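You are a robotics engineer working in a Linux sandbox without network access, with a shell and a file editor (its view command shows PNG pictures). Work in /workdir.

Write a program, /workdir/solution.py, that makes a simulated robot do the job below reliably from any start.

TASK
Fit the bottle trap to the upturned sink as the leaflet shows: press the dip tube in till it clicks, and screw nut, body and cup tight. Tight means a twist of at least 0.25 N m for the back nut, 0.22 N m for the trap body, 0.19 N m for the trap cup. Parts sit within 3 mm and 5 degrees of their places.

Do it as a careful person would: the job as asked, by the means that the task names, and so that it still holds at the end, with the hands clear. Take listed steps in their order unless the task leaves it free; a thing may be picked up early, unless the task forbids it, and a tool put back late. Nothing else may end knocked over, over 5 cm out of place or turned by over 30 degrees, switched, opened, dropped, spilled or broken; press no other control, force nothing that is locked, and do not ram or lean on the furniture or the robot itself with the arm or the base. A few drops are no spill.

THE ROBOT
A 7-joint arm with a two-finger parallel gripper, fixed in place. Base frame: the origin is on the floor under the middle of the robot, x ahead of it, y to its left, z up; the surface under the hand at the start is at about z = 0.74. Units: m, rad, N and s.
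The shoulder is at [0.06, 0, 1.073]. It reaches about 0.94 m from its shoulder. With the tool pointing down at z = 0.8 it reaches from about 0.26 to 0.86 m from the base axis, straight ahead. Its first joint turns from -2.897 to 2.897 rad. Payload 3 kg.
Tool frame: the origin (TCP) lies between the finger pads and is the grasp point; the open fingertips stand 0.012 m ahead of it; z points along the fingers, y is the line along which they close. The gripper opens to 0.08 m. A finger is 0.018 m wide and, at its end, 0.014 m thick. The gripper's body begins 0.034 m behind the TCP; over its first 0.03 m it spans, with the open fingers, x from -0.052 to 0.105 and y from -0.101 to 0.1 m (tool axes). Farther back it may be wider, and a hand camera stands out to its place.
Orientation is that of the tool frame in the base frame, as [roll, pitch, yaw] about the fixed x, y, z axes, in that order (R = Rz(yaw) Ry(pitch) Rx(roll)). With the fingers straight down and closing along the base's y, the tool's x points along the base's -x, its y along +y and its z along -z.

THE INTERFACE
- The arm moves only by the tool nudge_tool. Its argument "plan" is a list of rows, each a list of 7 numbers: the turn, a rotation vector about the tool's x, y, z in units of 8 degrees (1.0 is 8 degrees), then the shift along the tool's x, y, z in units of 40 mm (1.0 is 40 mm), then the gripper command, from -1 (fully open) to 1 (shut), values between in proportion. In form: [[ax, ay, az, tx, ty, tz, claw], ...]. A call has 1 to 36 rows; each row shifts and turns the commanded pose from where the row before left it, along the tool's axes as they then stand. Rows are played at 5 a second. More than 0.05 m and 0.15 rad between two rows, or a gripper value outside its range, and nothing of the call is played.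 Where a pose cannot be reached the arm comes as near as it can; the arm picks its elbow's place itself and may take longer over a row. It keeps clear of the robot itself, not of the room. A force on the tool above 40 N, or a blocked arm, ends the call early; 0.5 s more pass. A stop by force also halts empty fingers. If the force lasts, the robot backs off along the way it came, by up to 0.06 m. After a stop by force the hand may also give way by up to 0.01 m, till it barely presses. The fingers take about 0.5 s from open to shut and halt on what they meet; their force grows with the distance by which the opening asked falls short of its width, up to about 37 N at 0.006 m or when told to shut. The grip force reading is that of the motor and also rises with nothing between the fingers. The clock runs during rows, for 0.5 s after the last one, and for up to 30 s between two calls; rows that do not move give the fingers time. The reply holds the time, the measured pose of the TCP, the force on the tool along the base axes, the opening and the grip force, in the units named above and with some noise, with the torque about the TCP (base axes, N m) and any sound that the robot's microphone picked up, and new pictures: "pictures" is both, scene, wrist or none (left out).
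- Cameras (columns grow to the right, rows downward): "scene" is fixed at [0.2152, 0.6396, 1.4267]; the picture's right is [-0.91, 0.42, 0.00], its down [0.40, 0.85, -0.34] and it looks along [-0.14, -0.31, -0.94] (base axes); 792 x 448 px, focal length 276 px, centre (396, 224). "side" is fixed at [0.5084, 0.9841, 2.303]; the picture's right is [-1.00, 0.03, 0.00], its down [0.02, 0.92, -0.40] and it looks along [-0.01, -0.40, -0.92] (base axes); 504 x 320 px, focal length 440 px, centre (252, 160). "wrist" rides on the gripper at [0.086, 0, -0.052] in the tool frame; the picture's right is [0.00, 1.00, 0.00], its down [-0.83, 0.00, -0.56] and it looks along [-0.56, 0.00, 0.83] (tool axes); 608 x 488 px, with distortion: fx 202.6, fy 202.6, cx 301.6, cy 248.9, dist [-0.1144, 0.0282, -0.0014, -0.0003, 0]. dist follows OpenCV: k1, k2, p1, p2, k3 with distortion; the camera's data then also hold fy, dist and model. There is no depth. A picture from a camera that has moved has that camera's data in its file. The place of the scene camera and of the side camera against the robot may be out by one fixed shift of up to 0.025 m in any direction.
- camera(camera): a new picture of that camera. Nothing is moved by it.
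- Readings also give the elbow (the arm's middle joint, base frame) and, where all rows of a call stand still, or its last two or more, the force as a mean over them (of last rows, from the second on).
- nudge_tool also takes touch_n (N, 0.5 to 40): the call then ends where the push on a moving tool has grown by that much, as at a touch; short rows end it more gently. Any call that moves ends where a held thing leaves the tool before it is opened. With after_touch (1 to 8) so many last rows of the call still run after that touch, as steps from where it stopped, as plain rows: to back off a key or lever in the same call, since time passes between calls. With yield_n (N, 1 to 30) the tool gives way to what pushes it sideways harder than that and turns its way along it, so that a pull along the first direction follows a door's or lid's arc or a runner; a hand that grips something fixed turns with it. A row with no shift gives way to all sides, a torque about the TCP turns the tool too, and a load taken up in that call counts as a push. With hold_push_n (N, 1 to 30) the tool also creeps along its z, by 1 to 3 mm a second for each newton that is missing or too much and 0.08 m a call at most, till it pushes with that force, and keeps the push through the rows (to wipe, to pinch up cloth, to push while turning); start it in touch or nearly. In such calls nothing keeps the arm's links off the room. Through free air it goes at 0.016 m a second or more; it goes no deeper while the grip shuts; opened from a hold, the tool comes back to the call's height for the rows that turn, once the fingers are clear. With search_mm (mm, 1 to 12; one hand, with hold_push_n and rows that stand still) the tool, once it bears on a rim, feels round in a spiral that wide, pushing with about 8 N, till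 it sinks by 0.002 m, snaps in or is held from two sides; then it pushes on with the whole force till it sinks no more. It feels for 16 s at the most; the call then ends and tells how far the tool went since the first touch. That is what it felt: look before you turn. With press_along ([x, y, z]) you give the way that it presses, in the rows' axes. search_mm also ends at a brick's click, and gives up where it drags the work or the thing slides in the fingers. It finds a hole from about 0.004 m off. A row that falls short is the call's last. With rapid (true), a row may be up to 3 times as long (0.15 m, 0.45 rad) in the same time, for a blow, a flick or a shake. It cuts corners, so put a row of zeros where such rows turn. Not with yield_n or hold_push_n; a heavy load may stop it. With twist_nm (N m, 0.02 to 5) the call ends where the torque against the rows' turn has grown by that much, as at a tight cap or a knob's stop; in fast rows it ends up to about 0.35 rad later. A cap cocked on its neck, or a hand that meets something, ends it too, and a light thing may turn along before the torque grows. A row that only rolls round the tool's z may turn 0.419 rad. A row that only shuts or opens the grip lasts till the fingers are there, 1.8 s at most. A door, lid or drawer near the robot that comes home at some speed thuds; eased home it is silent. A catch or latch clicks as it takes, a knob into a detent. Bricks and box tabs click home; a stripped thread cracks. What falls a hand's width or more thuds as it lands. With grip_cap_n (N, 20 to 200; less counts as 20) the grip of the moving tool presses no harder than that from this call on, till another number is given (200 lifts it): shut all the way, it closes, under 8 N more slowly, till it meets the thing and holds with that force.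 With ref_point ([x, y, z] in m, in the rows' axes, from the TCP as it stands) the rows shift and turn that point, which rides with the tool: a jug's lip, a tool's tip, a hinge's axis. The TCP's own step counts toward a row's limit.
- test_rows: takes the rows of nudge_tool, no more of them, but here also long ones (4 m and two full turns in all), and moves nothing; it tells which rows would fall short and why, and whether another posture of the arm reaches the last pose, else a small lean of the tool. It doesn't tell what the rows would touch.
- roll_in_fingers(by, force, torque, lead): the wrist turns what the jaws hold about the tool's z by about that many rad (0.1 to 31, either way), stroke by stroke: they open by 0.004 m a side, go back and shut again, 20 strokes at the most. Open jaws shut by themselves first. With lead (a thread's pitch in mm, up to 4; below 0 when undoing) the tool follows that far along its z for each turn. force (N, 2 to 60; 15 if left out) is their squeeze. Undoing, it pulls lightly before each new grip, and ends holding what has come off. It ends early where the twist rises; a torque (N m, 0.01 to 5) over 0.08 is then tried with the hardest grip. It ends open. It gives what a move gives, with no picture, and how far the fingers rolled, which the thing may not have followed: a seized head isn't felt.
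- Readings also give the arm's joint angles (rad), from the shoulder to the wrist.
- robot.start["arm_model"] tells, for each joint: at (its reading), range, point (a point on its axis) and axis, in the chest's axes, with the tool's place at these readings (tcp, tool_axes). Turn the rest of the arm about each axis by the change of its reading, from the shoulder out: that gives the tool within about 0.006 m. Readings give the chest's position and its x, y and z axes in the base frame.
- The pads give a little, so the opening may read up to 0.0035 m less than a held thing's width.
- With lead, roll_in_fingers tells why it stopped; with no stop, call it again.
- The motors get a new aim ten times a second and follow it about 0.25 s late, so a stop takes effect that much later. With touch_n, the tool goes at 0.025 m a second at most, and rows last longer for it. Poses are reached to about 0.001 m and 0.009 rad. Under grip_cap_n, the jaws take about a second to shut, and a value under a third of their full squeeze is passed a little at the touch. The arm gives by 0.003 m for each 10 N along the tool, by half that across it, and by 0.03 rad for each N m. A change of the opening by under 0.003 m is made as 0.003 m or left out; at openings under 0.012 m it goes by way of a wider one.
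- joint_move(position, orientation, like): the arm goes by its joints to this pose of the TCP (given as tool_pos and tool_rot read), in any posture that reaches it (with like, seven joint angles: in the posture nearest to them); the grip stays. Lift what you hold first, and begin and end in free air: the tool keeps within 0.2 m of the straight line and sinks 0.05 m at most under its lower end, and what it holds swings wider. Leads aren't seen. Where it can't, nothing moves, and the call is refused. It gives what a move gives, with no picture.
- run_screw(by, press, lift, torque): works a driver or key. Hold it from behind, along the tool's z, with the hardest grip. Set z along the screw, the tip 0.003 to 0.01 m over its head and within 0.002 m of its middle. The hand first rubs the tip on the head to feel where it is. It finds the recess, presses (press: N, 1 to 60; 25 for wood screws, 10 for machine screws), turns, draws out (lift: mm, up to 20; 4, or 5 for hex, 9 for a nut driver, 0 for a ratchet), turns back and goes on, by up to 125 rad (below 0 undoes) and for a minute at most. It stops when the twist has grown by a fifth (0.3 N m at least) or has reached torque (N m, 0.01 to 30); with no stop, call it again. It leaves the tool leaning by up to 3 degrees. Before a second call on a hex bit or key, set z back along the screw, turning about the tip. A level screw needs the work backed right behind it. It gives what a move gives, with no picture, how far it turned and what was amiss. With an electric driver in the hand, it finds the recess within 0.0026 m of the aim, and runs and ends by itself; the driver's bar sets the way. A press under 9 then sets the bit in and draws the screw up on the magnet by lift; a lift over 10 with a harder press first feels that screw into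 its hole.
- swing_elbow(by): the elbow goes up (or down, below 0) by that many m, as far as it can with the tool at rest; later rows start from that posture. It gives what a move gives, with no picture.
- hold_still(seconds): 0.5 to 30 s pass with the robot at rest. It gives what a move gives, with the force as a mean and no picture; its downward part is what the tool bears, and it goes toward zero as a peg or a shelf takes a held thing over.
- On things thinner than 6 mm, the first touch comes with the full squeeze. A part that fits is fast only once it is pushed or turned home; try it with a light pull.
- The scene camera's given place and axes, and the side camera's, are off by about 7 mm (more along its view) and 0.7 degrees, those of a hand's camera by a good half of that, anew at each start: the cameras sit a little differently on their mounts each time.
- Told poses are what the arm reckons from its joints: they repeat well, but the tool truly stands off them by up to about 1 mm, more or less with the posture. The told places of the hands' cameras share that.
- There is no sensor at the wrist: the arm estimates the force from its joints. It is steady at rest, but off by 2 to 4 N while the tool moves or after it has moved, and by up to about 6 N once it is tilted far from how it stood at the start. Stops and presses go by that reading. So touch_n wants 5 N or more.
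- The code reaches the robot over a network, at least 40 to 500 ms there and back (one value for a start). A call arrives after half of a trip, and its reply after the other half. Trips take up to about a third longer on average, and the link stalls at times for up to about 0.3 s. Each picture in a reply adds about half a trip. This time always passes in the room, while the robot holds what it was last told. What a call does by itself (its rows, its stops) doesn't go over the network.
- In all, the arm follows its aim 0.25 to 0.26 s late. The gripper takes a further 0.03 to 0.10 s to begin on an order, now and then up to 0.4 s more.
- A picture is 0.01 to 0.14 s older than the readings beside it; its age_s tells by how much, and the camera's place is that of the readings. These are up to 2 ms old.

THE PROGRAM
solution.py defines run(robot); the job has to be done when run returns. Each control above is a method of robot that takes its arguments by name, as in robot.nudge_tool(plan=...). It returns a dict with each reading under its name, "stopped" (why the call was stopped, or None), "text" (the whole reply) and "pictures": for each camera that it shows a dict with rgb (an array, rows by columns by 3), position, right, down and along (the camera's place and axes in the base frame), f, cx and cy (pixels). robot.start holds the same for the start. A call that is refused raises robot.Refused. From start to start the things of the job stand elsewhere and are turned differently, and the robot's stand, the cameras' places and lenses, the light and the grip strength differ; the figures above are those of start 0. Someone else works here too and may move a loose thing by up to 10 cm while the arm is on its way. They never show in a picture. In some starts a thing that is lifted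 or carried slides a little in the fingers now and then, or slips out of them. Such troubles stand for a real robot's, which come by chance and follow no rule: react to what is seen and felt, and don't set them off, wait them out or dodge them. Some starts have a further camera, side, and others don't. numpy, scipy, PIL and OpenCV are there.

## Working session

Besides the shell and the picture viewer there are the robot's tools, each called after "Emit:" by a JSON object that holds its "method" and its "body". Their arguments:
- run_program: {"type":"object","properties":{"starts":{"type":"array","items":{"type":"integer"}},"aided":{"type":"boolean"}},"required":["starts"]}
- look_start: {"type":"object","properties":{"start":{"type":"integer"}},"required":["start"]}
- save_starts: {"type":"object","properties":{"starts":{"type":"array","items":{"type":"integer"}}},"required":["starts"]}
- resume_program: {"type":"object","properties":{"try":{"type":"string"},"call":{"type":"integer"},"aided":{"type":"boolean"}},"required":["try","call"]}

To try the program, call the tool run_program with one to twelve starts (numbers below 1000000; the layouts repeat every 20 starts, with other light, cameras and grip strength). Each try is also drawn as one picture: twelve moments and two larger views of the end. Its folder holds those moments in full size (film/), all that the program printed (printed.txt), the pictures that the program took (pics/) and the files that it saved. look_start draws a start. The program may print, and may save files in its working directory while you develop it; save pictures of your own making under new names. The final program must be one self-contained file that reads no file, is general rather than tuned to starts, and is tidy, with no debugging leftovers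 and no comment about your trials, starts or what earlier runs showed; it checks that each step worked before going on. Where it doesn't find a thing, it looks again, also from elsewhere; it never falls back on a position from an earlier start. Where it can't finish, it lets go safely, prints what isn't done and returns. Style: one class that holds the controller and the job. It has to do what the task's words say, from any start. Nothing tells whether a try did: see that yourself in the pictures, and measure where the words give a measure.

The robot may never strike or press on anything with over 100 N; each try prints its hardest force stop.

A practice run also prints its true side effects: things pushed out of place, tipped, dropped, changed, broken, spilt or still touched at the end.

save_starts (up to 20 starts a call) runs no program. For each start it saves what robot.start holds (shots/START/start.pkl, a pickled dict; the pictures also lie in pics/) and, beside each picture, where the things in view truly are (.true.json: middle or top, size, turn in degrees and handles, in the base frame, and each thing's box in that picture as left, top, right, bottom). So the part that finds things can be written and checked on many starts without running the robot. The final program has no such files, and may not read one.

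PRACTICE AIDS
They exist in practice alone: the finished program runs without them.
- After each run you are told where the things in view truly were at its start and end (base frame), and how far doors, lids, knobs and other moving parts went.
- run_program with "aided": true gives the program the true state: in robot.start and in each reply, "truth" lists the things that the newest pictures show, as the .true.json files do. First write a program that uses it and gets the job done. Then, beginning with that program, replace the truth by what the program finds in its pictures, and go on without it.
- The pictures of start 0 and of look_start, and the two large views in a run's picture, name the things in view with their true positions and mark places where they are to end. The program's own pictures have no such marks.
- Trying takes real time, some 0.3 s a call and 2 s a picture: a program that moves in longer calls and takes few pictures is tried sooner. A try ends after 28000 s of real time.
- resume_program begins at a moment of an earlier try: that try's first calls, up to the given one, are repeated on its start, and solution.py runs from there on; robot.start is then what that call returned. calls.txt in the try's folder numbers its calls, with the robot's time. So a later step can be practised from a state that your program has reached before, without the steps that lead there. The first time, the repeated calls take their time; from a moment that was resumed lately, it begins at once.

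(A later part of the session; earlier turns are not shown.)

```bash
cd /workdir; cat src/10_head.py src/20_init.py src/30_pictures.py
```

```text
"""Fits the bottle trap to the upturned sink, guided by the wrist camera and by touch."""
from contextlib import suppress
from functools import lru_cache
from itertools import product
from types import SimpleNamespace

import cv2
import numpy as np
from scipy import ndimage
from scipy.spatial.transform import Rotation

MM = 0.001
DEG = np.pi / 180
X, Y, Z = np.eye(3)
TABLE = 0.74
BOARD = 0.752

# Turned parts: closed (radius, height) outlines in mm, the way up in which they are fitted.
OUTLINES = {
    'sink': [(0, 0), (130, 0), (130, 2.6), (115.9, 3), (107.8, 47), (103.7, 59.1), (97.8, 67), (90, 74.5), (75, 80),
             (45, 84), (37, 88), (21, 88), (21, 132.8), (19.8, 134), (16.1, 134), (16.1, 90), (0, 90)],
    'seal': [(23.2, 0), (27.6, 0), (29, 1.5), (29, 3.5), (27.6, 5), (23.2, 5), (21.8, 3.5), (21.8, 1.5)],
    'washer': [(21.7, 0), (28, 0), (28, 3.5), (21.7, 3.5)],
    'nut': [(21.2, 0), (28, 0), (28, 2), (24, 2), (24, 14), (21.2, 14)],
    'gasket': [(11.5, 0), (15.5, 0), (16, 7.5), (20, 7.5), (20, 11), (11.5, 11)],
    'body': [(21.5, 0), (26.8, 0), (27.5, 1), (27.5, 20), (26.8, 21), (22.5, 21), (22.5, 26), (26.2, 32), (26.2, 79),
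             (28.3, 79), (28.3, 82.5), (22.8, 82.5), (22.8, 95), (21.9, 96), (18.7, 96), (18.7, 45), (13.7, 45),
             (13.7, 26), (10, 26), (10, 17), (21.5, 17)],
    'tube': [(10.5, 0), (11.7, 0), (12.6, 2), (12.6, 98), (10.5, 98)],
    'cup': [(23, 0), (29, 0), (29, 21), (27.2, 21), (27.2, 43.5), (25.7, 48.5), (21, 51.5), (16, 53), (0, 53), (0, 50),
            (17, 50), (23, 45)],
}
HEXAGON = [(19, 2), (25.5, 2), (25.5, 14), (19, 14)]
OUTLET = [(13, 20), (16, 20), (16, 39), (20.5, 39), (20.5, 55), (16, 55), (16, 45), (13, 45)]
OUTLET_HEIGHT = 56 * MM
PARTS = ('seal', 'washer', 'nut', 'gasket', 'body', 'tube', 'cup')
RINGS = PARTS[:4]
BOARDS = ('ring board', 'peg board')

# How far a fit may shift and turn a thing that stands on a level.
SLIDING = (0.01, 0.01, 1e-5, 1e-5, 1e-5, 1e-5)
SWIVELLING = (0.01, 0.01, 1e-5, 1e-5, 1e-5, 0.1)

# The agreement with the pictures from which a thing counts as seen, and from which there is no need to look on.
SURE = {'sink': 0.45, 'seal': 0.5, 'washer': 0.5, 'nut': 0.45, 'gasket': 0.5, 'body': 0.3, 'tube': 0.28, 'cup': 0.35}
CLEAR = {'seal': 0.66, 'washer': 0.66, 'nut': 0.6, 'gasket': 0.66, 'body': 0.4, 'tube': 0.41, 'cup': 0.52}

# Lightness, red and blue tint of each thing (log units), how much these vary, and the radius (mm) of its patch.
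LOOKS = {
    'sink': ((-1.6, 0, 0), (0.5, 0.2, 0.2), 12),
    'seal': ((-0.9, 0, 0), (0.3, 0.1, 0.1), 24),
    'washer': ((-0.35, -0.24, 0.35), (0.4, 0.15, 0.18), 24),
    'nut': ((-0.3, 0.17, -0.5), (0.6, 0.12, 0.13), 24),
    'gasket': ((-0.5, 0.75, -0.07), (0.4, 0.25, 0.15), 16),
    'body': ((0.35, -0.01, -0.02), (0.2, 0.07, 0.07), 26),
    'tube': ((-0.2, -0.04, 0.04), (0.18, 0.05, 0.045), 13),
    'cup': ((0.35, -0.01, -0.02), (0.2, 0.07, 0.07), 22),
}

# Width at the grip, opening asked to hold it, and how low on the part the fingers may reach (mm, best first).
GRIPS = {
    'seal': (8.5, 0, (-2.5, 0.8, 2.3)),
    'washer': (56, 50, (-3.5, -1.5, 0.8)),
    'nut': (51, 0, (6.5,)),
    'gasket': (40, 0, (4,)),
    'body': (45.6, 0, (85.5,)),
    'tube': (26, 0, (75,)),
    'cup': (54.6, 0, (25,)),
}

# Height of each part's bottom over the table (mm): where it meets a rim, where it has found its way, and at home.
HEIGHTS = {
    'seal': (134, 134, 88),
    'washer': (134, 98, 93),
    'nut': (134, 106, 97),
    'gasket': (134, 132.5, 127),
    'body': (138, 130, 121),
    'tube': (217, 149, 147),
    'cup': (217, 212.5, 202.5),
}

# How far off the axis (mm), how tilted (degrees) and how high (mm) a part may be and still be on its way home.
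STARTED = {'seal': (11, 60, 170), 'washer': (11, 60, 170), 'nut': (3, 8, 132), 'gasket': (8, 40, 140),
           'body': (3, 8, 136), 'tube': (4, 8, 159), 'cup': (3, 8, 215)}
SEAL_WALL = 24.5 * MM
LAID_ON = ('seal', 'gasket')
THREADED = ('nut', 'body', 'cup')
STROKE = 4 * np.pi / 3
APPROACH = 36 * MM
STILL = (np.zeros(3), np.zeros(3))

# Boxes (mm, tool frame) that hold the gripper's body and its camera.
PALM_BLOCKS = (((-23, -102, -54), (23, 102, -34)), ((-33, -104, -125), (33, 104, -54)),
               ((-53, -25, -100), (-33, 25, -44)), ((64, -23, -85), (106, 23, -34)), ((33, -12, -110), (64, 12, -60)))

# Balls that hold the wrist (tool x and z from the flange, radius) and the forearm (aside, back, radius).
WRIST_BALLS = ((0, -0.02, 0.066), (0, -0.07, 0.066), (0, -0.13, 0.07), (0.055, -0.025, 0.04), (-0.055, -0.025, 0.04))
FOREARM_BALLS = ((0, 0, 0.07), (0.045, 0, 0.07), (0.09, 0, 0.075), (0.085, 0.07, 0.065), (0.075, 0.13, 0.062),
                 (0.04, 0.19, 0.075), (0, 0.25, 0.075))

# Height and width (mm) at which a lying part may be taken square to its axis.
ACROSS = {
    'nut': ((7, 51), (-1.5, 54)),
    'gasket': ((5.5, 40), (-4.5, 40)),
    'body': ((92.7, 45.6), (10.5, 55)),
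    'tube': [(height, 26) for height in (49, 36, 62, 23, 75, 10, 88)],
    'cup': ((33, 54.6), (10.5, 58)),
}

# Slants (degrees from the part's axis) of the grasps by which a part is fitted, and of those that stand it up.
FITTING_SLANTS = {'body': (0,), 'cup': (0,), 'tube': (-63, -68, -58, -73, -53, -48)}
RING_SLANTS = (0, 10, -10, 20, -20, 30, -30)
SKEWS = (0, 20, -20, 35, -35, 50, -50)
RIGHTING_SLANTS = (58, -58, 52, -52, 64, -64, 46, -46, 40, -40, 30, -30, 20, -20, 10, -10)
SIDE_SLANTS = {'across': (90, 80, 100, 70, 110, 60, 120, 50, 130, 140), 'upturned': (180, 170, 160, 150)}

# How far (mm) a slanted grasp on one of the larger parts may stay back from its place.
SETBACKS = {'body': (0, 3, 6), 'tube': (3, 6, 8.5), 'cup': (0, 3, 6)}


def unit(v):
    return v / np.maximum(np.linalg.norm(v, axis=-1, keepdims=True), 1e-12)


def turn(vector):
    return Rotation.from_rotvec(vector).as_matrix()


def turn_of(R):
    return Rotation.from_matrix(R).as_rotvec()


def axes(z, x):
    """The rotation with the given z axis and its x axis as near as may be to x."""
    z = unit(np.asarray(z, float))
    x = unit(x - z * (z @ x))
    return np.column_stack([x, np.cross(z, x), z])


def pose(p=(0, 0, 0), R=np.eye(3)):
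    T = np.eye(4)
    T[:3, :3], T[:3, 3] = R, p
    return T


def shifted(T, by):
    return pose(T[:3, 3] + by, T[:3, :3])


def place(T, points):
    return points @ T[:3, :3].T + T[:3, 3]


def local(T, points):
    return (points - T[:3, 3]) @ T[:3, :3]


def heading(angle):
    return np.array([np.cos(angle), np.sin(angle), 0.0])


def bearing(v):
    return np.arctan2(v[1], v[0])


def tilt_of(T):
    return np.arccos(np.clip(T[2, 2], -1, 1))


def level_grid(half, step):
    line = np.arange(-half, half + step / 2, step)
    return np.stack(np.broadcast_arrays(line, line[:, None], 0), -1).reshape(-1, 3)


def sample(image, uv):
    """Interpolated values of an image at an array of (column, row) places."""
    flat = uv.reshape(-1, 2).astype(np.float32)
    rows = np.resize(flat, (-(-len(flat) // 1000), 1000, 2))
    values = cv2.remap(image, rows, None, cv2.INTER_LINEAR)
    return values.reshape((-1,) + image.shape[2:])[:len(flat)].reshape(uv.shape[:-1] + image.shape[2:])


def lathe(outline, facets=48, frame=np.eye(4)):
    """A solid turned from an outline: its edges (point, tangent, two normals), skin points and distance function."""
    corners = np.array(outline, float) * MM
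    sides = np.roll(corners, -1, 0) - corners
    normals = unit(sides[:, ::-1] * [1, -1])
    pitch = 2 * np.pi / facets
    cell = 0.25 * MM if corners.max() < 0.11 else 0.5 * MM
    pad = 10 * MM
    low, high = np.array([-pad, corners[:, 1].min() - pad]), corners.max(0) + pad
    inside = np.zeros(np.ceil((high - low) / cell).astype(int)[::-1] + 1, np.uint8)
    for mirror in (1, -1):
        cv2.fillPoly(inside, [np.round((corners * [mirror, 1] - low) / cell).astype(np.int32)], 1)
    table = (ndimage.distance_transform_edt(1 - inside) - ndimage.distance_transform_edt(inside) + inside) * cell

    def spin(rz, angle):
        return np.stack(np.broadcast_arrays(rz[0] * np.cos(angle), rz[0] * np.sin(angle), rz[1]), -1)

    def distance(points):
        p = local(frame, points)
        r = np.hypot(p[..., 0], p[..., 1])
        if facets < 12:
            r = r * np.cos((np.arctan2(p[..., 1], p[..., 0]) + pitch / 2) % pitch - pitch / 2)
        rc, zc = np.minimum(r, high[0]), np.clip(p[..., 2], low[1], high[1])
        beyond = np.hypot(r - rc, p[..., 2] - zc)
        near = table[((zc - low[1]) / cell + 0.5).astype(int), ((rc - low[0]) / cell + 0.5).astype(int)]
        return np.where(beyond > 0, np.hypot(r - rc + pad * (r > rc), np.abs(p[..., 2] - zc) + pad * (p[..., 2] != zc)),
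                        near).clip(near)

    edges, skin = [], []
    seams = (np.arange(facets) + 0.5) * pitch
    for corner, side, normal, before in zip(corners, sides, normals, np.roll(normals, 1, 0)):
        if corner[0] > 0:
            count = 24 if corners[:, 0].max() < 0.015 else 48 if corner[0] < 0.1 else 144
            around = (np.arange(count) + 0.5) * 2 * np.pi / count
            facing = np.round(around / pitch) * pitch if facets < 12 else around
            edges.append(np.stack([spin((corner[0] / np.cos(around - facing), corner[1]), around),
                                   spin((1, 0), facing + np.pi / 2), spin(before, facing), spin(normal, facing)], 1))
        count = int(np.ceil(np.linalg.norm(side) / (3.5 * MM)))
        for k in range(count):
            r, z = corner + side * (k + 0.5) / count
            if r > 0:
                points = spin((r / np.cos(pitch / 2), z), seams)
                skin.append(points)
                if abs(side[1]) > 1.9 * MM:
                    edges.append(np.stack([points, spin(unit(side), seams), spin(normal, seams - pitch / 2),
                                           spin(normal, seams + pitch / 2)], 1))
    edges = np.concatenate(edges) @ frame[:3, :3].T
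    edges[:, 0] += frame[:3, 3]
    return SimpleNamespace(edges=edges, skin=place(frame, np.concatenate(skin)), distance=distance)


def block(low, high, frame=np.eye(4), spacing=8 * MM):
    """A box between two corners given in mm, described like a turned solid."""
    low, high = np.array(low) * MM, np.array(high) * MM
    centre, half = (low + high) / 2, (high - low) / 2

    def distance(points):
        q = np.abs(local(frame, points) - centre) - half
        return np.linalg.norm(np.maximum(q, 0), axis=-1) + np.minimum(q.max(-1), 0)

    edges = []
    for i in range(3):
        t, u, v = np.roll(np.eye(3), -i, 0)
        count = int(np.ceil(2 * half[i] / spacing))
        edges += [[centre + half * (t * ((2 * k + 1) / count - 1) + a * u + b * v), t, a * u, b * v]
                  for a in (-1, 1) for b in (-1, 1) for k in range(count)]
    edges = np.array(edges) @ frame[:3, :3].T
    edges[:, 0] += frame[:3, 3]
    grid = np.stack(np.meshgrid(*[np.linspace(-1, 1, int(np.ceil(2 * h / spacing)) + 1) for h in half]), -1)
    skin = centre + half * grid[np.abs(grid).max(-1) == 1]
    return SimpleNamespace(edges=edges, skin=place(frame, skin), distance=distance)


def union(*solids):
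    """Several solids as one shape, with the ball that holds it."""
    def distance(points):
        return np.min([solid.distance(points) for solid in solids], 0)

    edges = np.concatenate([solid.edges for solid in solids])
    skin = np.concatenate([solid.skin for solid in solids])
    centre = (skin.min(0) + skin.max(0)) / 2
    return SimpleNamespace(edges=edges[distance(edges[:, 0]) > -0.6 * MM], skin=skin[distance(skin) > -0.6 * MM],
                           distance=distance, centre=centre, radius=np.linalg.norm(skin - centre, axis=1).max())


def squashed(shape, across):
    """A rubber part as the fingers make it: narrower along y."""
    scale = np.array([1, across, 1])
    edges = np.concatenate([shape.edges[:, :1] * scale, unit(shape.edges[:, 1:2] * scale),
                            unit(shape.edges[:, 2:] / scale)], 1)
    return SimpleNamespace(edges=edges, skin=shape.skin * scale, distance=lambda p: shape.distance(p / scale),
                           centre=shape.centre, radius=shape.radius)


def build_shapes():
    solids = {name: [lathe(outline)] for name, outline in OUTLINES.items()}
    solids['nut'].append(lathe(HEXAGON, facets=6))
    solids['body'].append(lathe(OUTLET, frame=pose(OUTLET_HEIGHT * Z, axes(X, Y))))
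    board = block((-130, -145, 0), (130, 145, 12))
    solids['board'] = [board]
    solids['rails'] = [block((x - 4, -20, 12), (x + 4, 50, 20)) for x in (-73, -37, 37, 73)]
    solids['ring board'] = [board] + solids['rails']
    solids['peg board'] = [board, lathe([(0, 12), (9, 12), (9, 42), (0, 42)], frame=pose((-0.07, 0.11, 0)))]
    card = block((-210, 0, 0), (210, 2, 305), pose(-96 * MM * Y, turn(-30 * DEG * X)), 15 * MM)
    prop = block((-205, 40, 0), (205, 97, 180), spacing=20 * MM)
    prop.edges = prop.edges[:0]
    solids['leaflet'] = [card, prop]
    return {name: union(*parts) for name, parts in solids.items()}


@lru_cache(maxsize=64)
def hand_skin(opening):
    """Points on the hand in the tool frame, and the room that each needs."""
    outline = np.array([(12, -18), (0, -10), (0, 12), (14, 12), (14, -2), (25, -18), (25, -34)])
    side = np.concatenate([np.linspace(a, b, int(np.linalg.norm(b - a) / 4) + 1, endpoint=False)
                           for a, b in zip(outline, outline[1:])]) * MM
    fingers = np.array([(x * MM, way * (opening / 2 + y), z)
                        for way in (-1, 1) for x in (-9, -4.5, 0, 4.5, 9) for y, z in side])
    return np.concatenate([fingers, PALM]), np.r_[np.zeros(len(fingers)), np.full(len(PALM), 3 * MM)]


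PROBES = [radius * MM * heading(2 * np.pi * k / count)
          for radius, count in ((0, 1), (0.9, 6), (1.8, 10), (2.7, 12)) for k in range(count)]
TUBE_FLIP = pose(98 * MM * Z, turn(np.pi * Y))
PALM = np.concatenate([block(low, high, spacing=14 * MM).skin for low, high in PALM_BLOCKS])


class TrapFitter:
    """The controller (pictures, arm and hand) and the job."""

    def __init__(self, robot):
        self.robot = robot
        self.troubles = (RuntimeError, ValueError, LookupError, robot.Refused)
        self.reading = robot.start
        self.aim = self.tool                    # the commanded pose of the tool
        self.opening = self.reading['opening']  # the commanded opening
        self.sounds = ''
        self.knocks = 0

        self.shapes = build_shapes()
        self.things = {}                        # the poses of what has been found
        self.overview = []                      # pictures of the whole table
        self.stacked = []                       # parts that are on the sink, at home or on their way there
        self.fast = set()                       # parts that no longer lift off
        self.done = []

        self.held = None                        # the part in the hand,
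        self.load = None                        # its pose in the tool frame
        self.span = 0                           # and its width between the fingers
        self.tried = []                         # tool poses at which parts were taken
        self.chamfers = [None, None]            # how chamfered the tube's bottom and top looked

        camera = robot.start['pictures']['wrist']
        eye = pose(camera['position'], axes(camera['along'], np.array(camera['right'])))
        self.told_mount = np.linalg.inv(self.tool) @ eye
        self.mount = self.told_mount.copy()

        arm, chest = robot.start['arm_model'], np.array(robot.start['chest position'])
        self.joint_zero = np.array(arm['at'])
        self.joint_low, self.joint_high = np.array(arm['range']).T
        self.joint_points, self.joint_axes = arm['point'] + chest, unit(np.array(arm['axis']))
        self.tool_zero = pose(arm['tcp'] + chest, Rotation.from_matrix(np.array(arm['tool_axes']).T).as_matrix())

    @property
    def tool(self):
        return pose(self.reading['tool_pos'], Rotation.from_euler('xyz', self.reading['tool_rot']).as_matrix())

    @property
    def joints(self):
        return np.array(self.reading['joint angles'])

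    # ------------------------------------------------------------------ pictures

    def develop(self, picture):
        """A wrist picture as lightness and two tints (the grey palm being neutral), with the run of its edges."""
        level = picture['rgb'].astype(np.float32) + 12
        split = np.array([[1 / 3, 1, 0], [1 / 3, -1, -1], [1 / 3, 0, 1]], np.float32)
        tint, plain = np.log(level) @ split, level @ split
        smooth = np.dstack([cv2.GaussianBlur(plain[..., 0], (0, 0), 0.6),
                            1.5 * cv2.GaussianBlur(plain[..., 1:], (0, 0), 1.0)])
        around = cv2.GaussianBlur(plain[..., 0], (0, 0), 10)[..., None]
        du, dv = (cv2.Scharr(smooth, -1, i, 1 - i) / 32 / around for i in (1, 0))
        power = (du * du + dv * dv).sum(-1)
        floor = max(6 * float(np.median(power)), 1e-4)
        grain = np.dstack([(du * du - dv * dv).sum(-1), 2 * (du * dv).sum(-1)]) / (power + floor)[..., None]
        palm = np.median(tint[-40:, 150:-150].reshape(-1, 3), 0)
        tint -= [np.median(tint[:-130, :, 0]), palm[1], palm[2]]
        return SimpleNamespace(tool=self.tool, opening=self.reading['opening'],
                               tint=cv2.GaussianBlur(tint, (0, 0), 0.9), warmth=level[..., 0] - level[..., 2],
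                               slopes=np.dstack([du, dv]), floor=np.sqrt(floor),
                               grain=grain, haze=cv2.GaussianBlur(grain, (0, 0), 1.5),
                               lens={key: picture[key] for key in ('f', 'fy', 'cx', 'cy', 'dist')})

    def project(self, view, points):
        p = local(view.tool @ self.mount, points)
        depth = np.maximum(p[..., 2], 1e-3)
        x, y = np.clip(p[..., 0] / depth, -9, 9), np.clip(p[..., 1] / depth, -9, 9)
        k1, k2, p1, p2, k3 = view.lens['dist']
        r2 = x * x + y * y
        gain = 1 + r2 * (k1 + r2 * (k2 + r2 * k3))
        return np.stack([view.lens['cx'] + view.lens['f'] * (x * gain + 2 * p1 * x * y + p2 * (r2 + 2 * x * x)),
                         view.lens['cy'] + view.lens['fy'] * (y * gain + p1 * (r2 + 2 * y * y) + 2 * p2 * x * y)], -1)

    def in_sight(self, view, points):
        """Which points lie within the picture and are not behind the palm or a finger."""
        uv = self.project(view, points)
        seen = (uv > 6).all(-1) & (uv < np.array(view.tint.shape[1::-1]) - 7).all(-1)
        p, eye = local(view.tool, points), self.mount[:3, 3]
        for x in (11 * MM, 0, -11 * MM):
            share = (eye[0] - x) / np.maximum(eye[0] - p[..., 0], 1e-6)
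            hit = eye + (p - eye) * share[..., None]
            out, z = np.abs(hit[..., 1]) - view.opening / 2, hit[..., 2]
            finger = (z < 14 * MM) & (out > -1.5 * MM) & (out < np.interp(z, (-0.018, 0), (0.028, 0.016)))
            seen &= ~((share < 1) & (finger | (z < -26 * MM)))
        return seen

    def gap(self, points, names, within=np.inf, floor=TABLE):
        """The distance of points from the table and from the named things, exact up to `within`."""
        gap = points[..., 2] - floor
        for name in names:
            shape, p = self.shapes[name], local(self.things[name], points)
            near = np.linalg.norm(p - shape.centre, axis=-1) < shape.radius + within
            if near.any():
                gap[near] = np.minimum(gap[near], shape.distance(p[near]))
        return gap

    def others(self, *names):
        return [name for name in self.things if name not in names]

    def unhidden(self, view, points, hiders, margin=0):
        """Which points are not behind the named things, nor within a margin of them."""
        if not hiders:
            return np.ones(len(points), bool)
        sight = unit((view.tool @ self.mount)[:3, 3] - points)
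        rays = points[:, None] + sight[:, None] * np.arange(2, 100, 3)[:, None] * MM
        return self.gap(rays, hiders, margin, -1).min(1) > margin

    def contour(self, view, name, T, hiders=()):
        """The visible outline and creases of a thing at pose T.

        Returns points, tangents, whether each is outline, and how many there would be with nothing in the way.
        """
        shape, eye = self.shapes[name], (view.tool @ self.mount)[:3, 3]
        edges = shape.edges
        sight = unit(local(T, eye) - edges[:, 0])
        first, second = (edges[:, 2] * sight).sum(1), (edges[:, 3] * sight).sum(1)
        outline = first * second < 0
        keep = outline | ((first > 0) & (second > 0) & ((edges[:, 2] * edges[:, 3]).sum(1) < 0.6))
        edges, sight, outline = edges[keep], sight[keep], outline[keep]
        reach = np.linspace(0.05, 1, 28) ** 1.7 * min(2 * shape.radius, 0.12)
        rays = (edges[:, 0] + 0.3 * MM * (edges[:, 2] + edges[:, 3]))[:, None] + sight[:, None] * reach[:, None]
        points = place(T, edges[:, 0])
        clear = shape.distance(rays).min(1) > -0.1 * MM
        margin = 3 * MM * (name == 'sink' or name in self.done)
        keep = clear & self.in_sight(view, points) & self.unhidden(view, points, hiders, margin)
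        return points[keep], edges[keep, 1] @ T[:3, :3].T, outline[keep], clear.sum()

    def trace(self, view, points, tangents):
        """Where contour points fall in a picture, and the contour's normals there."""
        uv = self.project(view, points)
        along = unit(self.project(view, points + 0.1 * MM * tangents) - uv)
        return uv, along[..., ::-1] * [1, -1]

    def agreement(self, grain, uv, normals):
        """From -1 to 1 for each contour point: how well an edge of the picture runs along it."""
        value = sample(grain, uv)
        return (value[..., 0] * (normals[..., 0] ** 2 - normals[..., 1] ** 2)
                + value[..., 1] * 2 * normals[..., 0] * normals[..., 1])

    def score(self, name, T, views, hiders=(), showing=0.75):
        """The mean agreement of a thing's contour with the pictures, less where under a given share of it shows."""
        total = seen = whole = 0
        for view in views:
            points, tangents, _, count = self.contour(view, name, T, hiders)
            seen, whole = seen + len(points), whole + count
            if len(points):
                total += self.agreement(view.grain, *self.trace(view, points, tangents)).sum()
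        return total / max(seen, showing * whole, 30)

    def edge_offsets(self, view, points, tangents, spread):
        """Seeks the picture's edge across each contour point.

        Returns the way (px per m) in which the point moves across its contour, the edge's offset (px) and a weight.
        """
        uv, normals = self.trace(view, points, tangents)
        across = unit(np.cross(points - (view.tool @ self.mount)[:3, 3], tangents))
        gain = ((self.project(view, points + 0.1 * MM * across) - uv) * normals).sum(1) / (0.1 * MM)
        steps = np.arange(-np.ceil(4 * spread) - 1, np.ceil(4 * spread) + 2) / 2
        line = uv[:, None] + normals[:, None] * steps[:, None]
        du, dv = sample(view.slopes[..., :3], line), sample(view.slopes[..., 3:], line)
        nu, nv = normals[:, 0, None, None], normals[:, 1, None, None]
        slope = np.linalg.norm(du * nu + dv * nv, axis=-1)
        clean = np.maximum(slope ** 2 - ((du * nv - dv * nu) ** 2).sum(-1), 0)
        left, mid, right = slope[:, :-2], slope[:, 1:-1], slope[:, 2:]
        strength = clean[:, 1:-1] / (mid ** 2 + 2 * view.floor ** 2) * ((mid >= left) & (mid > right))
        nearness = np.exp(-0.5 * (steps[1:-1] / spread) ** 2)
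        rows, best = np.arange(len(uv)), np.argmax(strength * np.sqrt(mid) * nearness, 1)
        left, mid, right = left[rows, best], mid[rows, best], right[rows, best]
        offset = steps[1:-1][best] + np.clip(0.25 * (right - left) / (2 * mid - left - right + 1e-9), -0.25, 0.25)
        return across * gain[:, None], offset, strength[rows, best]

    def snugness(self, name, T, views, hiders=()):
        """The share of a fitted thing's contour that lies on an edge to within a fraction of a pixel."""
        shares = [0.0]
        for view in views:
            points, tangents, _, _ = self.contour(view, name, T, hiders)
            if len(points):
                _, offset, weight = self.edge_offsets(view, points, tangents, 1.5)
                shares.extend(weight * np.exp(-0.5 * (offset / 0.4) ** 2))
        return np.mean(shares)

    def fit(self, name, T, views, leeway, hiders=(), spreads=(4, 3, 2, 1.5, 1, 1), calibrate=False):
        """Draws a thing's pose onto the pictures' edges. leeway: how far it may shift and turn along x, y, z."""
        start, centre = T, self.shapes[name].centre
        prior = 1 / np.r_[leeway, [5 * MM] * 3, [0.4 * DEG] * 3][:12 if calibrate else 6]
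        for spread in spreads:
            pivot, rows, offsets, weights = place(T, centre), [], [], []
            for view in views:
                points, tangents, outline, _ = self.contour(view, name, T, hiders)
                if len(points):
                    way, offset, weight = self.edge_offsets(view, points, tangents, spread)
                    eye = view.tool @ self.mount
                    rows.append(np.hstack([way, np.cross(points - pivot, way), -way @ eye[:3, :3],
                                           -np.cross(points - eye[:3, 3], way) @ eye[:3, :3]])[:, :len(prior)])
                    offsets.append(offset)
                    weights.append(weight * np.where(outline, 1, 0.6))
            if not rows:
                break
            rows, offsets, weights = np.concatenate(rows), np.concatenate(offsets), np.concatenate(weights)
            drift = np.linalg.inv(self.told_mount) @ self.mount
            moved = np.r_[pivot - place(start, centre), turn_of(T[:3, :3] @ start[:3, :3].T),
                          drift[:3, 3], turn_of(drift[:3, :3])][:len(prior)]
            step = np.zeros(len(prior))
            for scale in (1.5, 1, 0.7, 0.5, 0.5):
                weighted = rows.T * weights / (1 + ((offsets - rows @ step) / (scale * spread)) ** 2) ** 2
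                step = np.linalg.solve(weighted @ rows + np.diag(prior ** 2), weighted @ offsets - prior ** 2 * moved)
            R = turn(step[3:6]) @ T[:3, :3]
            T = pose(pivot + step[:3] - R @ centre, R)
            if calibrate:
                self.mount = self.mount @ pose(step[6:9], turn(step[9:]))
        return T
```

```bash
cd /workdir; cat src/40_finding.py src/50_arm.py
```

```text
    # ------------------------------------------------------------------ finding things

    def chart(self, views, centre, half, height):
        """The pictures' tints laid onto a level plane around a centre, known things left out."""
        line = np.arange(-half, half, 3 * MM)
        cells = np.stack(np.broadcast_arrays(centre[0] + line, centre[1] + line[:, None], height), -1)
        total, count = np.zeros(cells.shape, np.float32), np.zeros(cells.shape[:2], np.float32)
        for view in views:
            free = np.ones(view.tint.shape[:2], np.float32)
            for name in self.others(*BOARDS):
                skin = place(self.things[name], self.shapes[name].skin[::3])
                skin = skin[local(view.tool @ self.mount, skin)[:, 2] > 0.02]
                if len(skin):
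                    outline = np.clip(self.project(view, skin), -300, 900).astype(np.int32)
                    cv2.fillConvexPoly(free, cv2.convexHull(outline), 0)
            uv = self.project(view, cells)
            weight = sample(free, uv) * self.in_sight(view, cells)
            weight /= (np.linalg.norm(cells - (view.tool @ self.mount)[:3, 3], axis=-1) / 0.3) ** 6
            total += sample(view.tint, uv) * weight[..., None]
            count += weight
        return cells, total / np.maximum(count, 1e-9)[..., None], count > 1e-9

    @staticmethod
    def likeness(name, tint):
        usual, spread, _ = LOOKS[name]
        return np.exp(-0.5 * (((tint - usual) / spread) ** 2).sum(-1))

    def patches(self, name, views, centre, half):
        """Places that have the colour of a thing, the likeliest first."""
        height = TABLE + 134 * MM if name == 'sink' else BOARD + min(self.shapes[name].centre[2], 20 * MM)
        cells, tint, seen = self.chart(views, centre, half, height)
        grey = np.clip(tint[..., 0] * 60 + 128, 0, 255).astype(np.uint8)
        tint[..., 0] -= (cv2.medianBlur(grey, 51) - 128.0) / 60 * (name != 'sink')
        like, size = self.likeness(name, tint) * seen, LOOKS[name][2] / 3
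        like = ndimage.gaussian_filter(like, 0.8 * size) - 0.7 * ndimage.gaussian_filter(like, 2.2 * size)
        peaks = (like == ndimage.maximum_filter(like, 15)) & (like > 0.02)
        return cells[peaks][np.argsort(-like[peaks])]

    @staticmethod
    def attitudes(name):
        """The ways in which a part may be turned at rest, in groups."""
        def spun(R, count, span=2 * np.pi):
            return [turn(Z * span * k / count) @ R for k in range(count)]

        def leaning(ways, *angles):
            return [turn(heading(k * np.pi / 6) * angle * DEG) @ R for angle in angles for k in range(12) for R in ways]

        upright, flipped, lying = np.eye(3), turn(np.pi * X), turn(np.pi / 2 * X)
        if name == 'nut':
            level = [spun(R, 3, np.pi / 3) for R in (upright, flipped)]
            return [ways + leaning(ways, 20) for ways in level] + [leaning(level[0][::2], 50, 75, 102, 130)]
        if name == 'gasket':
            return [[R] + leaning([R], 22) for R in (upright, flipped)] + [leaning([upright], 50, 75, 105, 130)]
        if name == 'body':
            return [spun(lying, 30) + spun(lying.T, 30), spun(upright, 18) + spun(flipped, 12)]
        if name == 'tube':
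            return [spun(lying, 24, np.pi) + [upright], leaning([upright], 78, 60)]
        if name == 'cup':
            return [[R] + leaning([R], 12) for R in (upright, flipped)] + [spun(lying, 18)]
        return [[upright] + leaning([upright], 15), leaning([upright], 35, 55, 75)]

    def resting(self, name, R, spot):
        """The pose of a thing that is turned by R and let down at a spot onto the table, a board or the sink."""
        shape = self.shapes[name]
        T = pose(spot * [1, 1, 0] - R @ shape.centre * [1, 1, 0], R)
        skin = place(T, shape.skin[::3])
        support = np.full(len(skin), TABLE)
        for board in BOARDS:
            support[(np.abs(local(self.things[board], skin)[:, :2]) < (0.128, 0.143)).all(1)] = BOARD
        if np.linalg.norm((spot - self.axis())[:2]) < 0.1:
            radii, heights = np.array(OUTLINES['sink'][10:2:-1]).T * MM
            support = TABLE + np.interp(np.linalg.norm((skin - self.axis())[:, :2], axis=1), radii, heights)
        return shifted(T, Z * (support - skin[:, 2]).max())

    def sweep(self, name, views, guesses, shifts, hiders=()):
        """Tries each guessed pose at all shifts and returns them at their best places, the best first."""
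        found = []
        for T in guesses:
            total = np.zeros(len(shifts))
            for view in views:
                points, tangents, _, count = self.contour(view, name, T, hiders)
                some = np.linspace(0, len(points) - 1, min(len(points), 70)).astype(int)
                if len(points) > max(0.12 * count, 10):
                    _, normals = self.trace(view, points[some], tangents[some])
                    uv = self.project(view, points[some] + shifts[:, None])
                    total += self.agreement(view.haze, uv, normals).mean(1)
            found.append((total.max(), shifted(T, shifts[total.argmax()])))
        return [T for _, T in sorted(found, key=lambda item: -item[0])]

    def colour_share(self, name, T, views, hiders=()):
        """How much of a part's visible skin has the part's tint."""
        shape, shares = self.shapes[name], [0.0]
        skin = shape.skin[::max(len(shape.skin) // 300, 1)]
        for view in views:
            sight = unit(local(T, (view.tool @ self.mount)[:3, 3]) - skin)
            rays = skin[:, None] + sight[:, None] * np.geomspace(1.5 * MM, 2 * shape.radius, 16)[:, None]
            points = place(T, skin[shape.distance(rays).min(1) > 0.5 * MM])
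            points = points[self.in_sight(view, points) & self.unhidden(view, points, hiders)]
            if len(points) > 10:
                off = (sample(view.tint, self.project(view, points)) - LOOKS[name][0]) / LOOKS[name][1]
                shares.append(np.mean(np.linalg.norm(off * [0.5, 1, 1], axis=1) < 2))
        return max(shares)

    def merit(self, name, T, views, showing=0.75):
        """How well a part at pose T explains the pictures, by edges and colour, and fits among the other things."""
        others = self.others(name, self.held)
        sunk = -self.gap(place(T, self.shapes[name].skin[::5]), others, 0).min()
        return (self.score(name, T, views, others, showing) * min(self.colour_share(name, T, views, others) / 0.6, 1)
                * np.interp(sunk, (4 * MM, 12 * MM), (1, 0.3)))

    def match(self, name, views, spot, half):
        """The best pose of a loose part near a spot, with its merit."""
        guesses = [self.things[name]] if name in self.things else []
        for group in self.attitudes(name):
            at_rest = [self.resting(name, R, spot) for R in group]
            guesses += self.sweep(name, views, at_rest, level_grid(half, 3 * MM))[:3]
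        poses = [self.fit(name, T, views, [6 * MM] * 3 + [0.2] * 3, self.others(name, *BOARDS)) for T in guesses]
        return max(((self.merit(name, T, views), T) for T in poses),
                   key=lambda item: item[0] * self.snugness(name, item[1], views, self.others(name, self.held)))

    def candidates(self, name, views, centre, half):
        """Poses that a loose part may have anywhere in a region, with their merits, the best first."""
        long, found = name in ('body', 'tube'), []
        spots = [(spot, 36 if long else 18) for spot in self.patches(name, views, centre, half)[:12 if long else 5]]
        by_sink = [(self.axis() + radius * MM * heading(2 * np.pi * k / count), reach)
                   for radius, count, reach in ((62, 8, 24), (150, 12, 39)) for k in range(count)]
        for spot, reach in spots + [item for item in by_sink if np.linalg.norm((item[0] - centre)[:2]) < 0.7 * half]:
            if not 0.28 < np.linalg.norm(spot[:2]) < 1:
                continue
            found.append(self.match(name, views, spot, reach * MM))
            if found[-1][0] > SURE[name] + 0.22:
                break
        return sorted(found, key=lambda item: -item[0])

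    def seek(self, name, views, centre, half):
        return next(iter(self.candidates(name, views, centre, half)), (0, None))

    def spot_sink(self, view):
        """The sink's best pose in one picture of the table, found by its dark bore, with its score."""
        best = (0, None)
        for spot in self.patches('sink', [view], view.tool[:3, 3], 0.6)[:8]:
            T = self.sweep('sink', [view], [pose([*spot[:2], TABLE])], level_grid(15 * MM, 3 * MM))[0]
            T = self.fit('sink', T, [view], SLIDING)
            best = max(best, (self.score('sink', T, [view]), T), key=lambda item: item[0])
        return best

    def spot_furniture(self, views):
        """Finds the boards on both sides of the sink, tells them apart by the rails on one, and finds the leaflet."""
        sink, found = self.things['sink'][:3, 3], []
        row = bearing(sink) - np.pi / 2
        for shape, side in (('board', np.pi), ('board', 0), ('leaflet', np.pi / 2)):
            beside = sink + 0.33 * heading(row + side)
            guesses = [pose(beside, turn(Z * (row + yaw * DEG))) for yaw in range(-36, 37, 4)]
            poses = [self.fit(shape, T, views, SWIVELLING, ['sink'])
                     for T in self.sweep(shape, views, guesses, level_grid(0.16, 8 * MM))[:6]]
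            found.append(max(poses, key=lambda T: self.score(shape, T, views, ['sink'])))
        self.things['leaflet'] = found.pop()
        self.things.update(zip(BOARDS, sorted(found, key=lambda T: -self.score('rails', T, views, ['sink']))))

    # ------------------------------------------------------------------ arm and hand

    def chain(self, postures):
        """The tool's places and axes, and the joints' points and axes, for rows of joint angles."""
        R, t = np.tile(np.eye(3), (len(postures), 1, 1)), np.zeros((len(postures), 3))
        points, ways = [], []
        for point, axis, change in zip(self.joint_points, self.joint_axes, (postures - self.joint_zero).T):
            points.append(R @ point + t)
            ways.append(R @ axis)
            R = R @ turn(change[:, None] * axis)
            t = points[-1] - R @ point
        return R @ self.tool_zero[:3, 3] + t, R @ self.tool_zero[:3, :3], np.stack(points, 1), np.stack(ways, 1)

    def solve(self, T, postures):
        """Draws rows of joint angles toward a tool pose; returns those that get there."""
        for count in range(44):
            p, R, points, ways = self.chain(postures)
            error = np.hstack([T[:3, 3] - p, 0.3 * turn_of(T[:3, :3] @ R.transpose(0, 2, 1))])
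            if np.abs(error).max() < 1e-4:
                break
            J = np.concatenate([np.cross(ways, p[:, None] - points), 0.3 * ways], 2)
            relax = postures * [0, 0, -0.3, 0, -0.1, 0, 0] * (count < 14)
            rest = error - (relax[:, None] @ J)[:, 0]
            step = relax + (J @ np.linalg.solve(J.transpose(0, 2, 1) @ J + 4e-4 * np.eye(6), rest[..., None]))[..., 0]
            step /= np.maximum(np.abs(step).max(1, keepdims=True) / 0.4, 1)
            postures = np.clip(postures + step, np.maximum(self.joint_low + 0.1, [-9, -9, -9, 0.62, -9, -9, -9]),
                               self.joint_high - 0.1)
        return postures[np.linalg.norm(error, axis=1) < 0.5 * MM]

    def strain(self, postures):
        """Small for postures that are far from the joints' ends and have the elbow up."""
        share = (2 * postures - self.joint_low - self.joint_high) / (self.joint_high - self.joint_low)
        return (share ** 6).sum(-1) + 0.3 * postures[..., 2] ** 2 + 0.05 * postures[..., 4] ** 2

    def within_reach(self, T):
        wrist = place(T, -0.21 * Z)
        return np.linalg.norm(wrist - self.joint_points[1]) < 0.81 and np.linalg.norm(T[:2, 3]) > 0.28

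    def posture(self, T, *onward):
        """The easiest joint angles for a tool pose that keep the arm off things, also at poses to follow; or None."""
        if not all(map(self.within_reach, (T, *onward))):
            return None
        facing = bearing(T[:3, 3] - self.joint_points[0])
        postures = self.solve(T, np.array([(facing, 0.5, 0, 1.9, fifth, 0.7, seventh)
                                           for fifth in (-1.2, 0, 1.2) for seventh in (-2.8, -0.8, 1.2)]))
        for q in postures[np.argsort(self.strain(postures))]:
            along = np.concatenate([q[None]] + [self.solve(other, q[None]) for other in onward])
            if len(along) > len(onward) and self.arm_room(along) > 5 * MM:
                return q
        return None

    def effort(self, T, *onward):
        """A cost for the arm's posture at a tool pose; infinite if there is none."""
        q = self.posture(T, *onward)
        return np.inf if q is None else self.strain(q) + max(4 - self.arm_room(q[None]) / 0.02, 0)

    def arm_room(self, postures):
        """The least gap between the wrist or forearm and the things."""
        _, R, points, ways = self.chain(postures)
        balls = [(points[:, 6] + R @ (x, 0, z), radius) for x, z, radius in WRIST_BALLS]
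        balls += [(points[:, 5] + ways[:, 5] * aside - ways[:, 4] * back, radius)
                  for aside, back, radius in FOREARM_BALLS]
        centres, radii = zip(*balls)
        return (self.gap(np.array(centres), self.others(self.held), 0.1).T - radii).min()

    def room(self, T, opening, ignore=(), load=None):
        """The least gap (up to 40 mm) between the things and the hand at a tool pose, with a part in it if given."""
        points, need = hand_skin(opening)
        names = self.others(self.held, *ignore)
        gap = (self.gap(place(T, points), names, 0.045) - need).min()
        if load is not None:
            gap = min(gap, self.gap(place(T @ load, self.shapes[self.held].skin[::5]), names, 0.045).min())
        return min(gap, 0.04)

    def call(self, control, aim, **arguments):
        """Works a control that is to end at a commanded pose; returns whether a stop that was asked for ended it."""
        self.reading = getattr(self.robot, control)(**arguments)
        self.sounds += str(self.reading.get('heard') or '')
        stop = self.reading['stopped'] or ''
        if 'measured one' in stop:
            aim = self.tool
        elif stop or 'hold_push_n' in arguments:
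            way = unit((aim - self.aim)[:3, 3]) if stop else aim[:3, 2]
            aim = shifted(aim, way * (way @ (self.tool - aim)[:3, 3]))
        miss = np.linalg.inv(aim) @ self.tool
        astray = np.linalg.norm(miss[:3, 3]) > 4 * MM or np.linalg.norm(turn_of(miss[:3, :3])) > 0.06
        self.aim = self.tool if astray else aim
        if stop and 'asked' not in stop:
            at_work = 'hold_push_n' in arguments or 'grip_cap_n' in arguments
            self.knocks += ('limit' in stop or 'blocked' in stop) and not at_work
            raise RuntimeError(stop)
        return bool(stop)

    def play(self, steps, **options):
        """Plays (turn, shift) steps in the tool's axes; returns whether a stop that was asked for ended them.

        The arm takes shifts in tenths of a millimetre, so what is rounded off one row goes into the next.
        """
        claw = float(np.clip(1 - self.opening / 0.04, -1, 1))
        for first in range(0, len(steps), 36):
            aim, exact, plan = self.aim, self.aim, []
            for spin, shift in steps[first:first + 36]:
                exact = exact @ pose(shift, turn(spin))
                shift = np.round(local(aim, exact[:3, 3]), 4)
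                aim = aim @ pose(shift, turn(spin))
                plan.append([*(spin / (8 * DEG)).tolist(), *(shift / (40 * MM)).tolist(), claw])
            if self.call('nudge_tool', aim, plan=plan, **options):
                return True
        return False

    def move(self, goal, pace=20 * MM, **options):
        """Moves the tool straight to a pose, by `pace` a row."""
        spin, shift = turn_of(self.aim[:3, :3].T @ goal[:3, :3]), local(self.aim, goal[:3, 3])
        count = int(max(np.linalg.norm(shift) / pace, np.linalg.norm(spin) / 0.14)) + 1
        return self.play([(spin / count, shift / count @ turn(spin * k / count)) for k in range(count)], **options)

    def rise(self, height, pace=20 * MM, **options):
        return self.move(shifted(self.aim, Z * height), pace, **options)

    def withdraw(self, distance=APPROACH):
        self.move(self.aim @ pose(-distance * Z), 8 * MM)

    def roll(self, angle, pace, lead_in=0, **options):
        count = int(abs(angle) / pace) + 1
        return self.play([STILL] * lead_in + [(Z * angle / count, np.zeros(3))] * count, **options)

    def push(self, *forces):
        """Presses along the tool with each force in turn; a push is also best taken off in this way."""
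        for force in forces:
            self.play([STILL] * 7, hold_push_n=force)

    def grip(self, opening):
        self.opening = min(opening, 0.08)
        self.play([STILL])

    def squeeze(self):
        """Shuts the fingers on soft rubber: gently at first, since it may kick against its support, then fully."""
        self.opening = 0
        with suppress(RuntimeError):
            self.play([STILL], grip_cap_n=20)
        self.play([STILL], grip_cap_n=200)

    def ladder(self, T, q, height):
        """Tool poses with their joint angles, a short step apart, from a pose up to a height or as near as can be."""
        for share, inward in product((1, 0.6, 0.3), (0, 0.25, 0.6)):
            lift = max(height - T[2, 3], 0) * share
            rungs, count = [(T, q)], int(np.ceil(lift / 0.1 - 0.01))
            for _ in range(count):
                above = shifted(rungs[-1][0], lift / count * (Z - inward * heading(bearing(T[:3, 3]))))
                found = self.solve(above, rungs[-1][1][None])
                if not len(found):
                    break
                rungs.append((above, found[0]))
            else:
                return rungs
        return [(T, q)]

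    def is_free(self, start, end, hand_room, arm_room):
        """Whether hand and arm keep the given room while the joints go straight from one posture to another."""
        postures = np.linspace(start, end, int(np.abs(end - start).max() / 0.05) + 3)
        places, turns, _, _ = self.chain(postures)
        return self.arm_room(postures) > arm_room and all(
            self.room(pose(p, R), self.opening, load=self.load) > hand_room for p, R in zip(places, turns))

    def route(self, goal, posture, first, last):
        """The stations (pose, joint angles) of a way up to one height, over to another and down; None if not free."""
        stations = self.ladder(self.tool, self.joints, first)[-1:] + self.ladder(goal, posture, last)[::-1]
        leaving, arriving = (min(self.room(T, self.opening, load=self.load) - 3 * MM, 8 * MM)
                             for T in (self.tool, goal))
        lift, qs = (stations[0][0] - self.tool)[:3, 3], [q for _, q in stations]
        free = (self.is_free(qs[0], qs[1], 0.022, 0.01)
                and all(self.is_free(start, end, arriving, 0) for start, end in zip(qs[1:], qs[2:]))
                and all(self.room(shifted(self.tool, lift * share), self.opening, load=self.load) > leaving
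                        for share in np.linspace(0, 1, int(lift[2] / 0.02) + 2)))
        return stations if free else None

    def lowest_route(self, goal, posture):
        """The lowest free route, or None. With a part in the hand it climbs on the way rather than at the start."""
        for last in np.arange(min(self.tool[2, 3], goal[2, 3]), 1.25, 0.03):
            level = self.route(goal, posture, last, last)
            if level:
                climbs = (self.route(goal, posture, first, max(last, goal[2, 3] + 0.02) + 0.015)
                          for first in np.arange(self.tool[2, 3], last - 0.04, 0.03) if self.held)
                return next(filter(None, climbs), level)
        return None

    def cross(self, goal, *onward):
        """Goes up, over and down to a tool pose; returns whether there was a way."""
        posture = self.posture(goal, *onward)
        if posture is None:
            raise RuntimeError('a pose is out of reach')
        for lifts_left in (2, 1, 0):
            stations = self.lowest_route(goal, posture)
            if stations is None:
                return False
            top, expected = stations[0]
            if top[2, 3] < self.tool[2, 3] + 2 * MM:
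                break
            self.move(top, 30 * MM)
            if not lifts_left or np.abs(self.joints - expected).max() < 0.25:
                break
        for T, q in stations[1:]:
            self.swing(T, q)
        return True

    def travel(self, goal, *onward):
        """Goes through free air to a tool pose, by way of a high and easy one if need be."""
        facing = bearing(self.tool[:3, 3])
        high = pose(0.45 * heading(facing) + 1.17 * Z, self.downward(facing))
        if not (self.cross(goal, *onward) or self.cross(high) and self.cross(goal, *onward)):
            raise RuntimeError('there is no free way')

    def swing(self, goal, posture, halvings=3):
        """Goes straight by the joints to a pose and posture, in halves where the whole way is refused."""
        try:
            self.call('joint_move', goal, position=goal[:3, 3].tolist(), like=posture.tolist(),
                      orientation=Rotation.from_matrix(goal[:3, :3]).as_euler('xyz').tolist())
        except self.robot.Refused:
            if not halvings or np.abs(posture - self.joints).max() < 0.2:
                self.move(goal, 30 * MM)
                return
            middle = (self.joints + posture) / 2
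            p, R, _, _ = self.chain(middle[None])
            self.swing(pose(p[0], R[0]), middle, halvings - 1)
            self.swing(goal, posture, halvings - 1)
```

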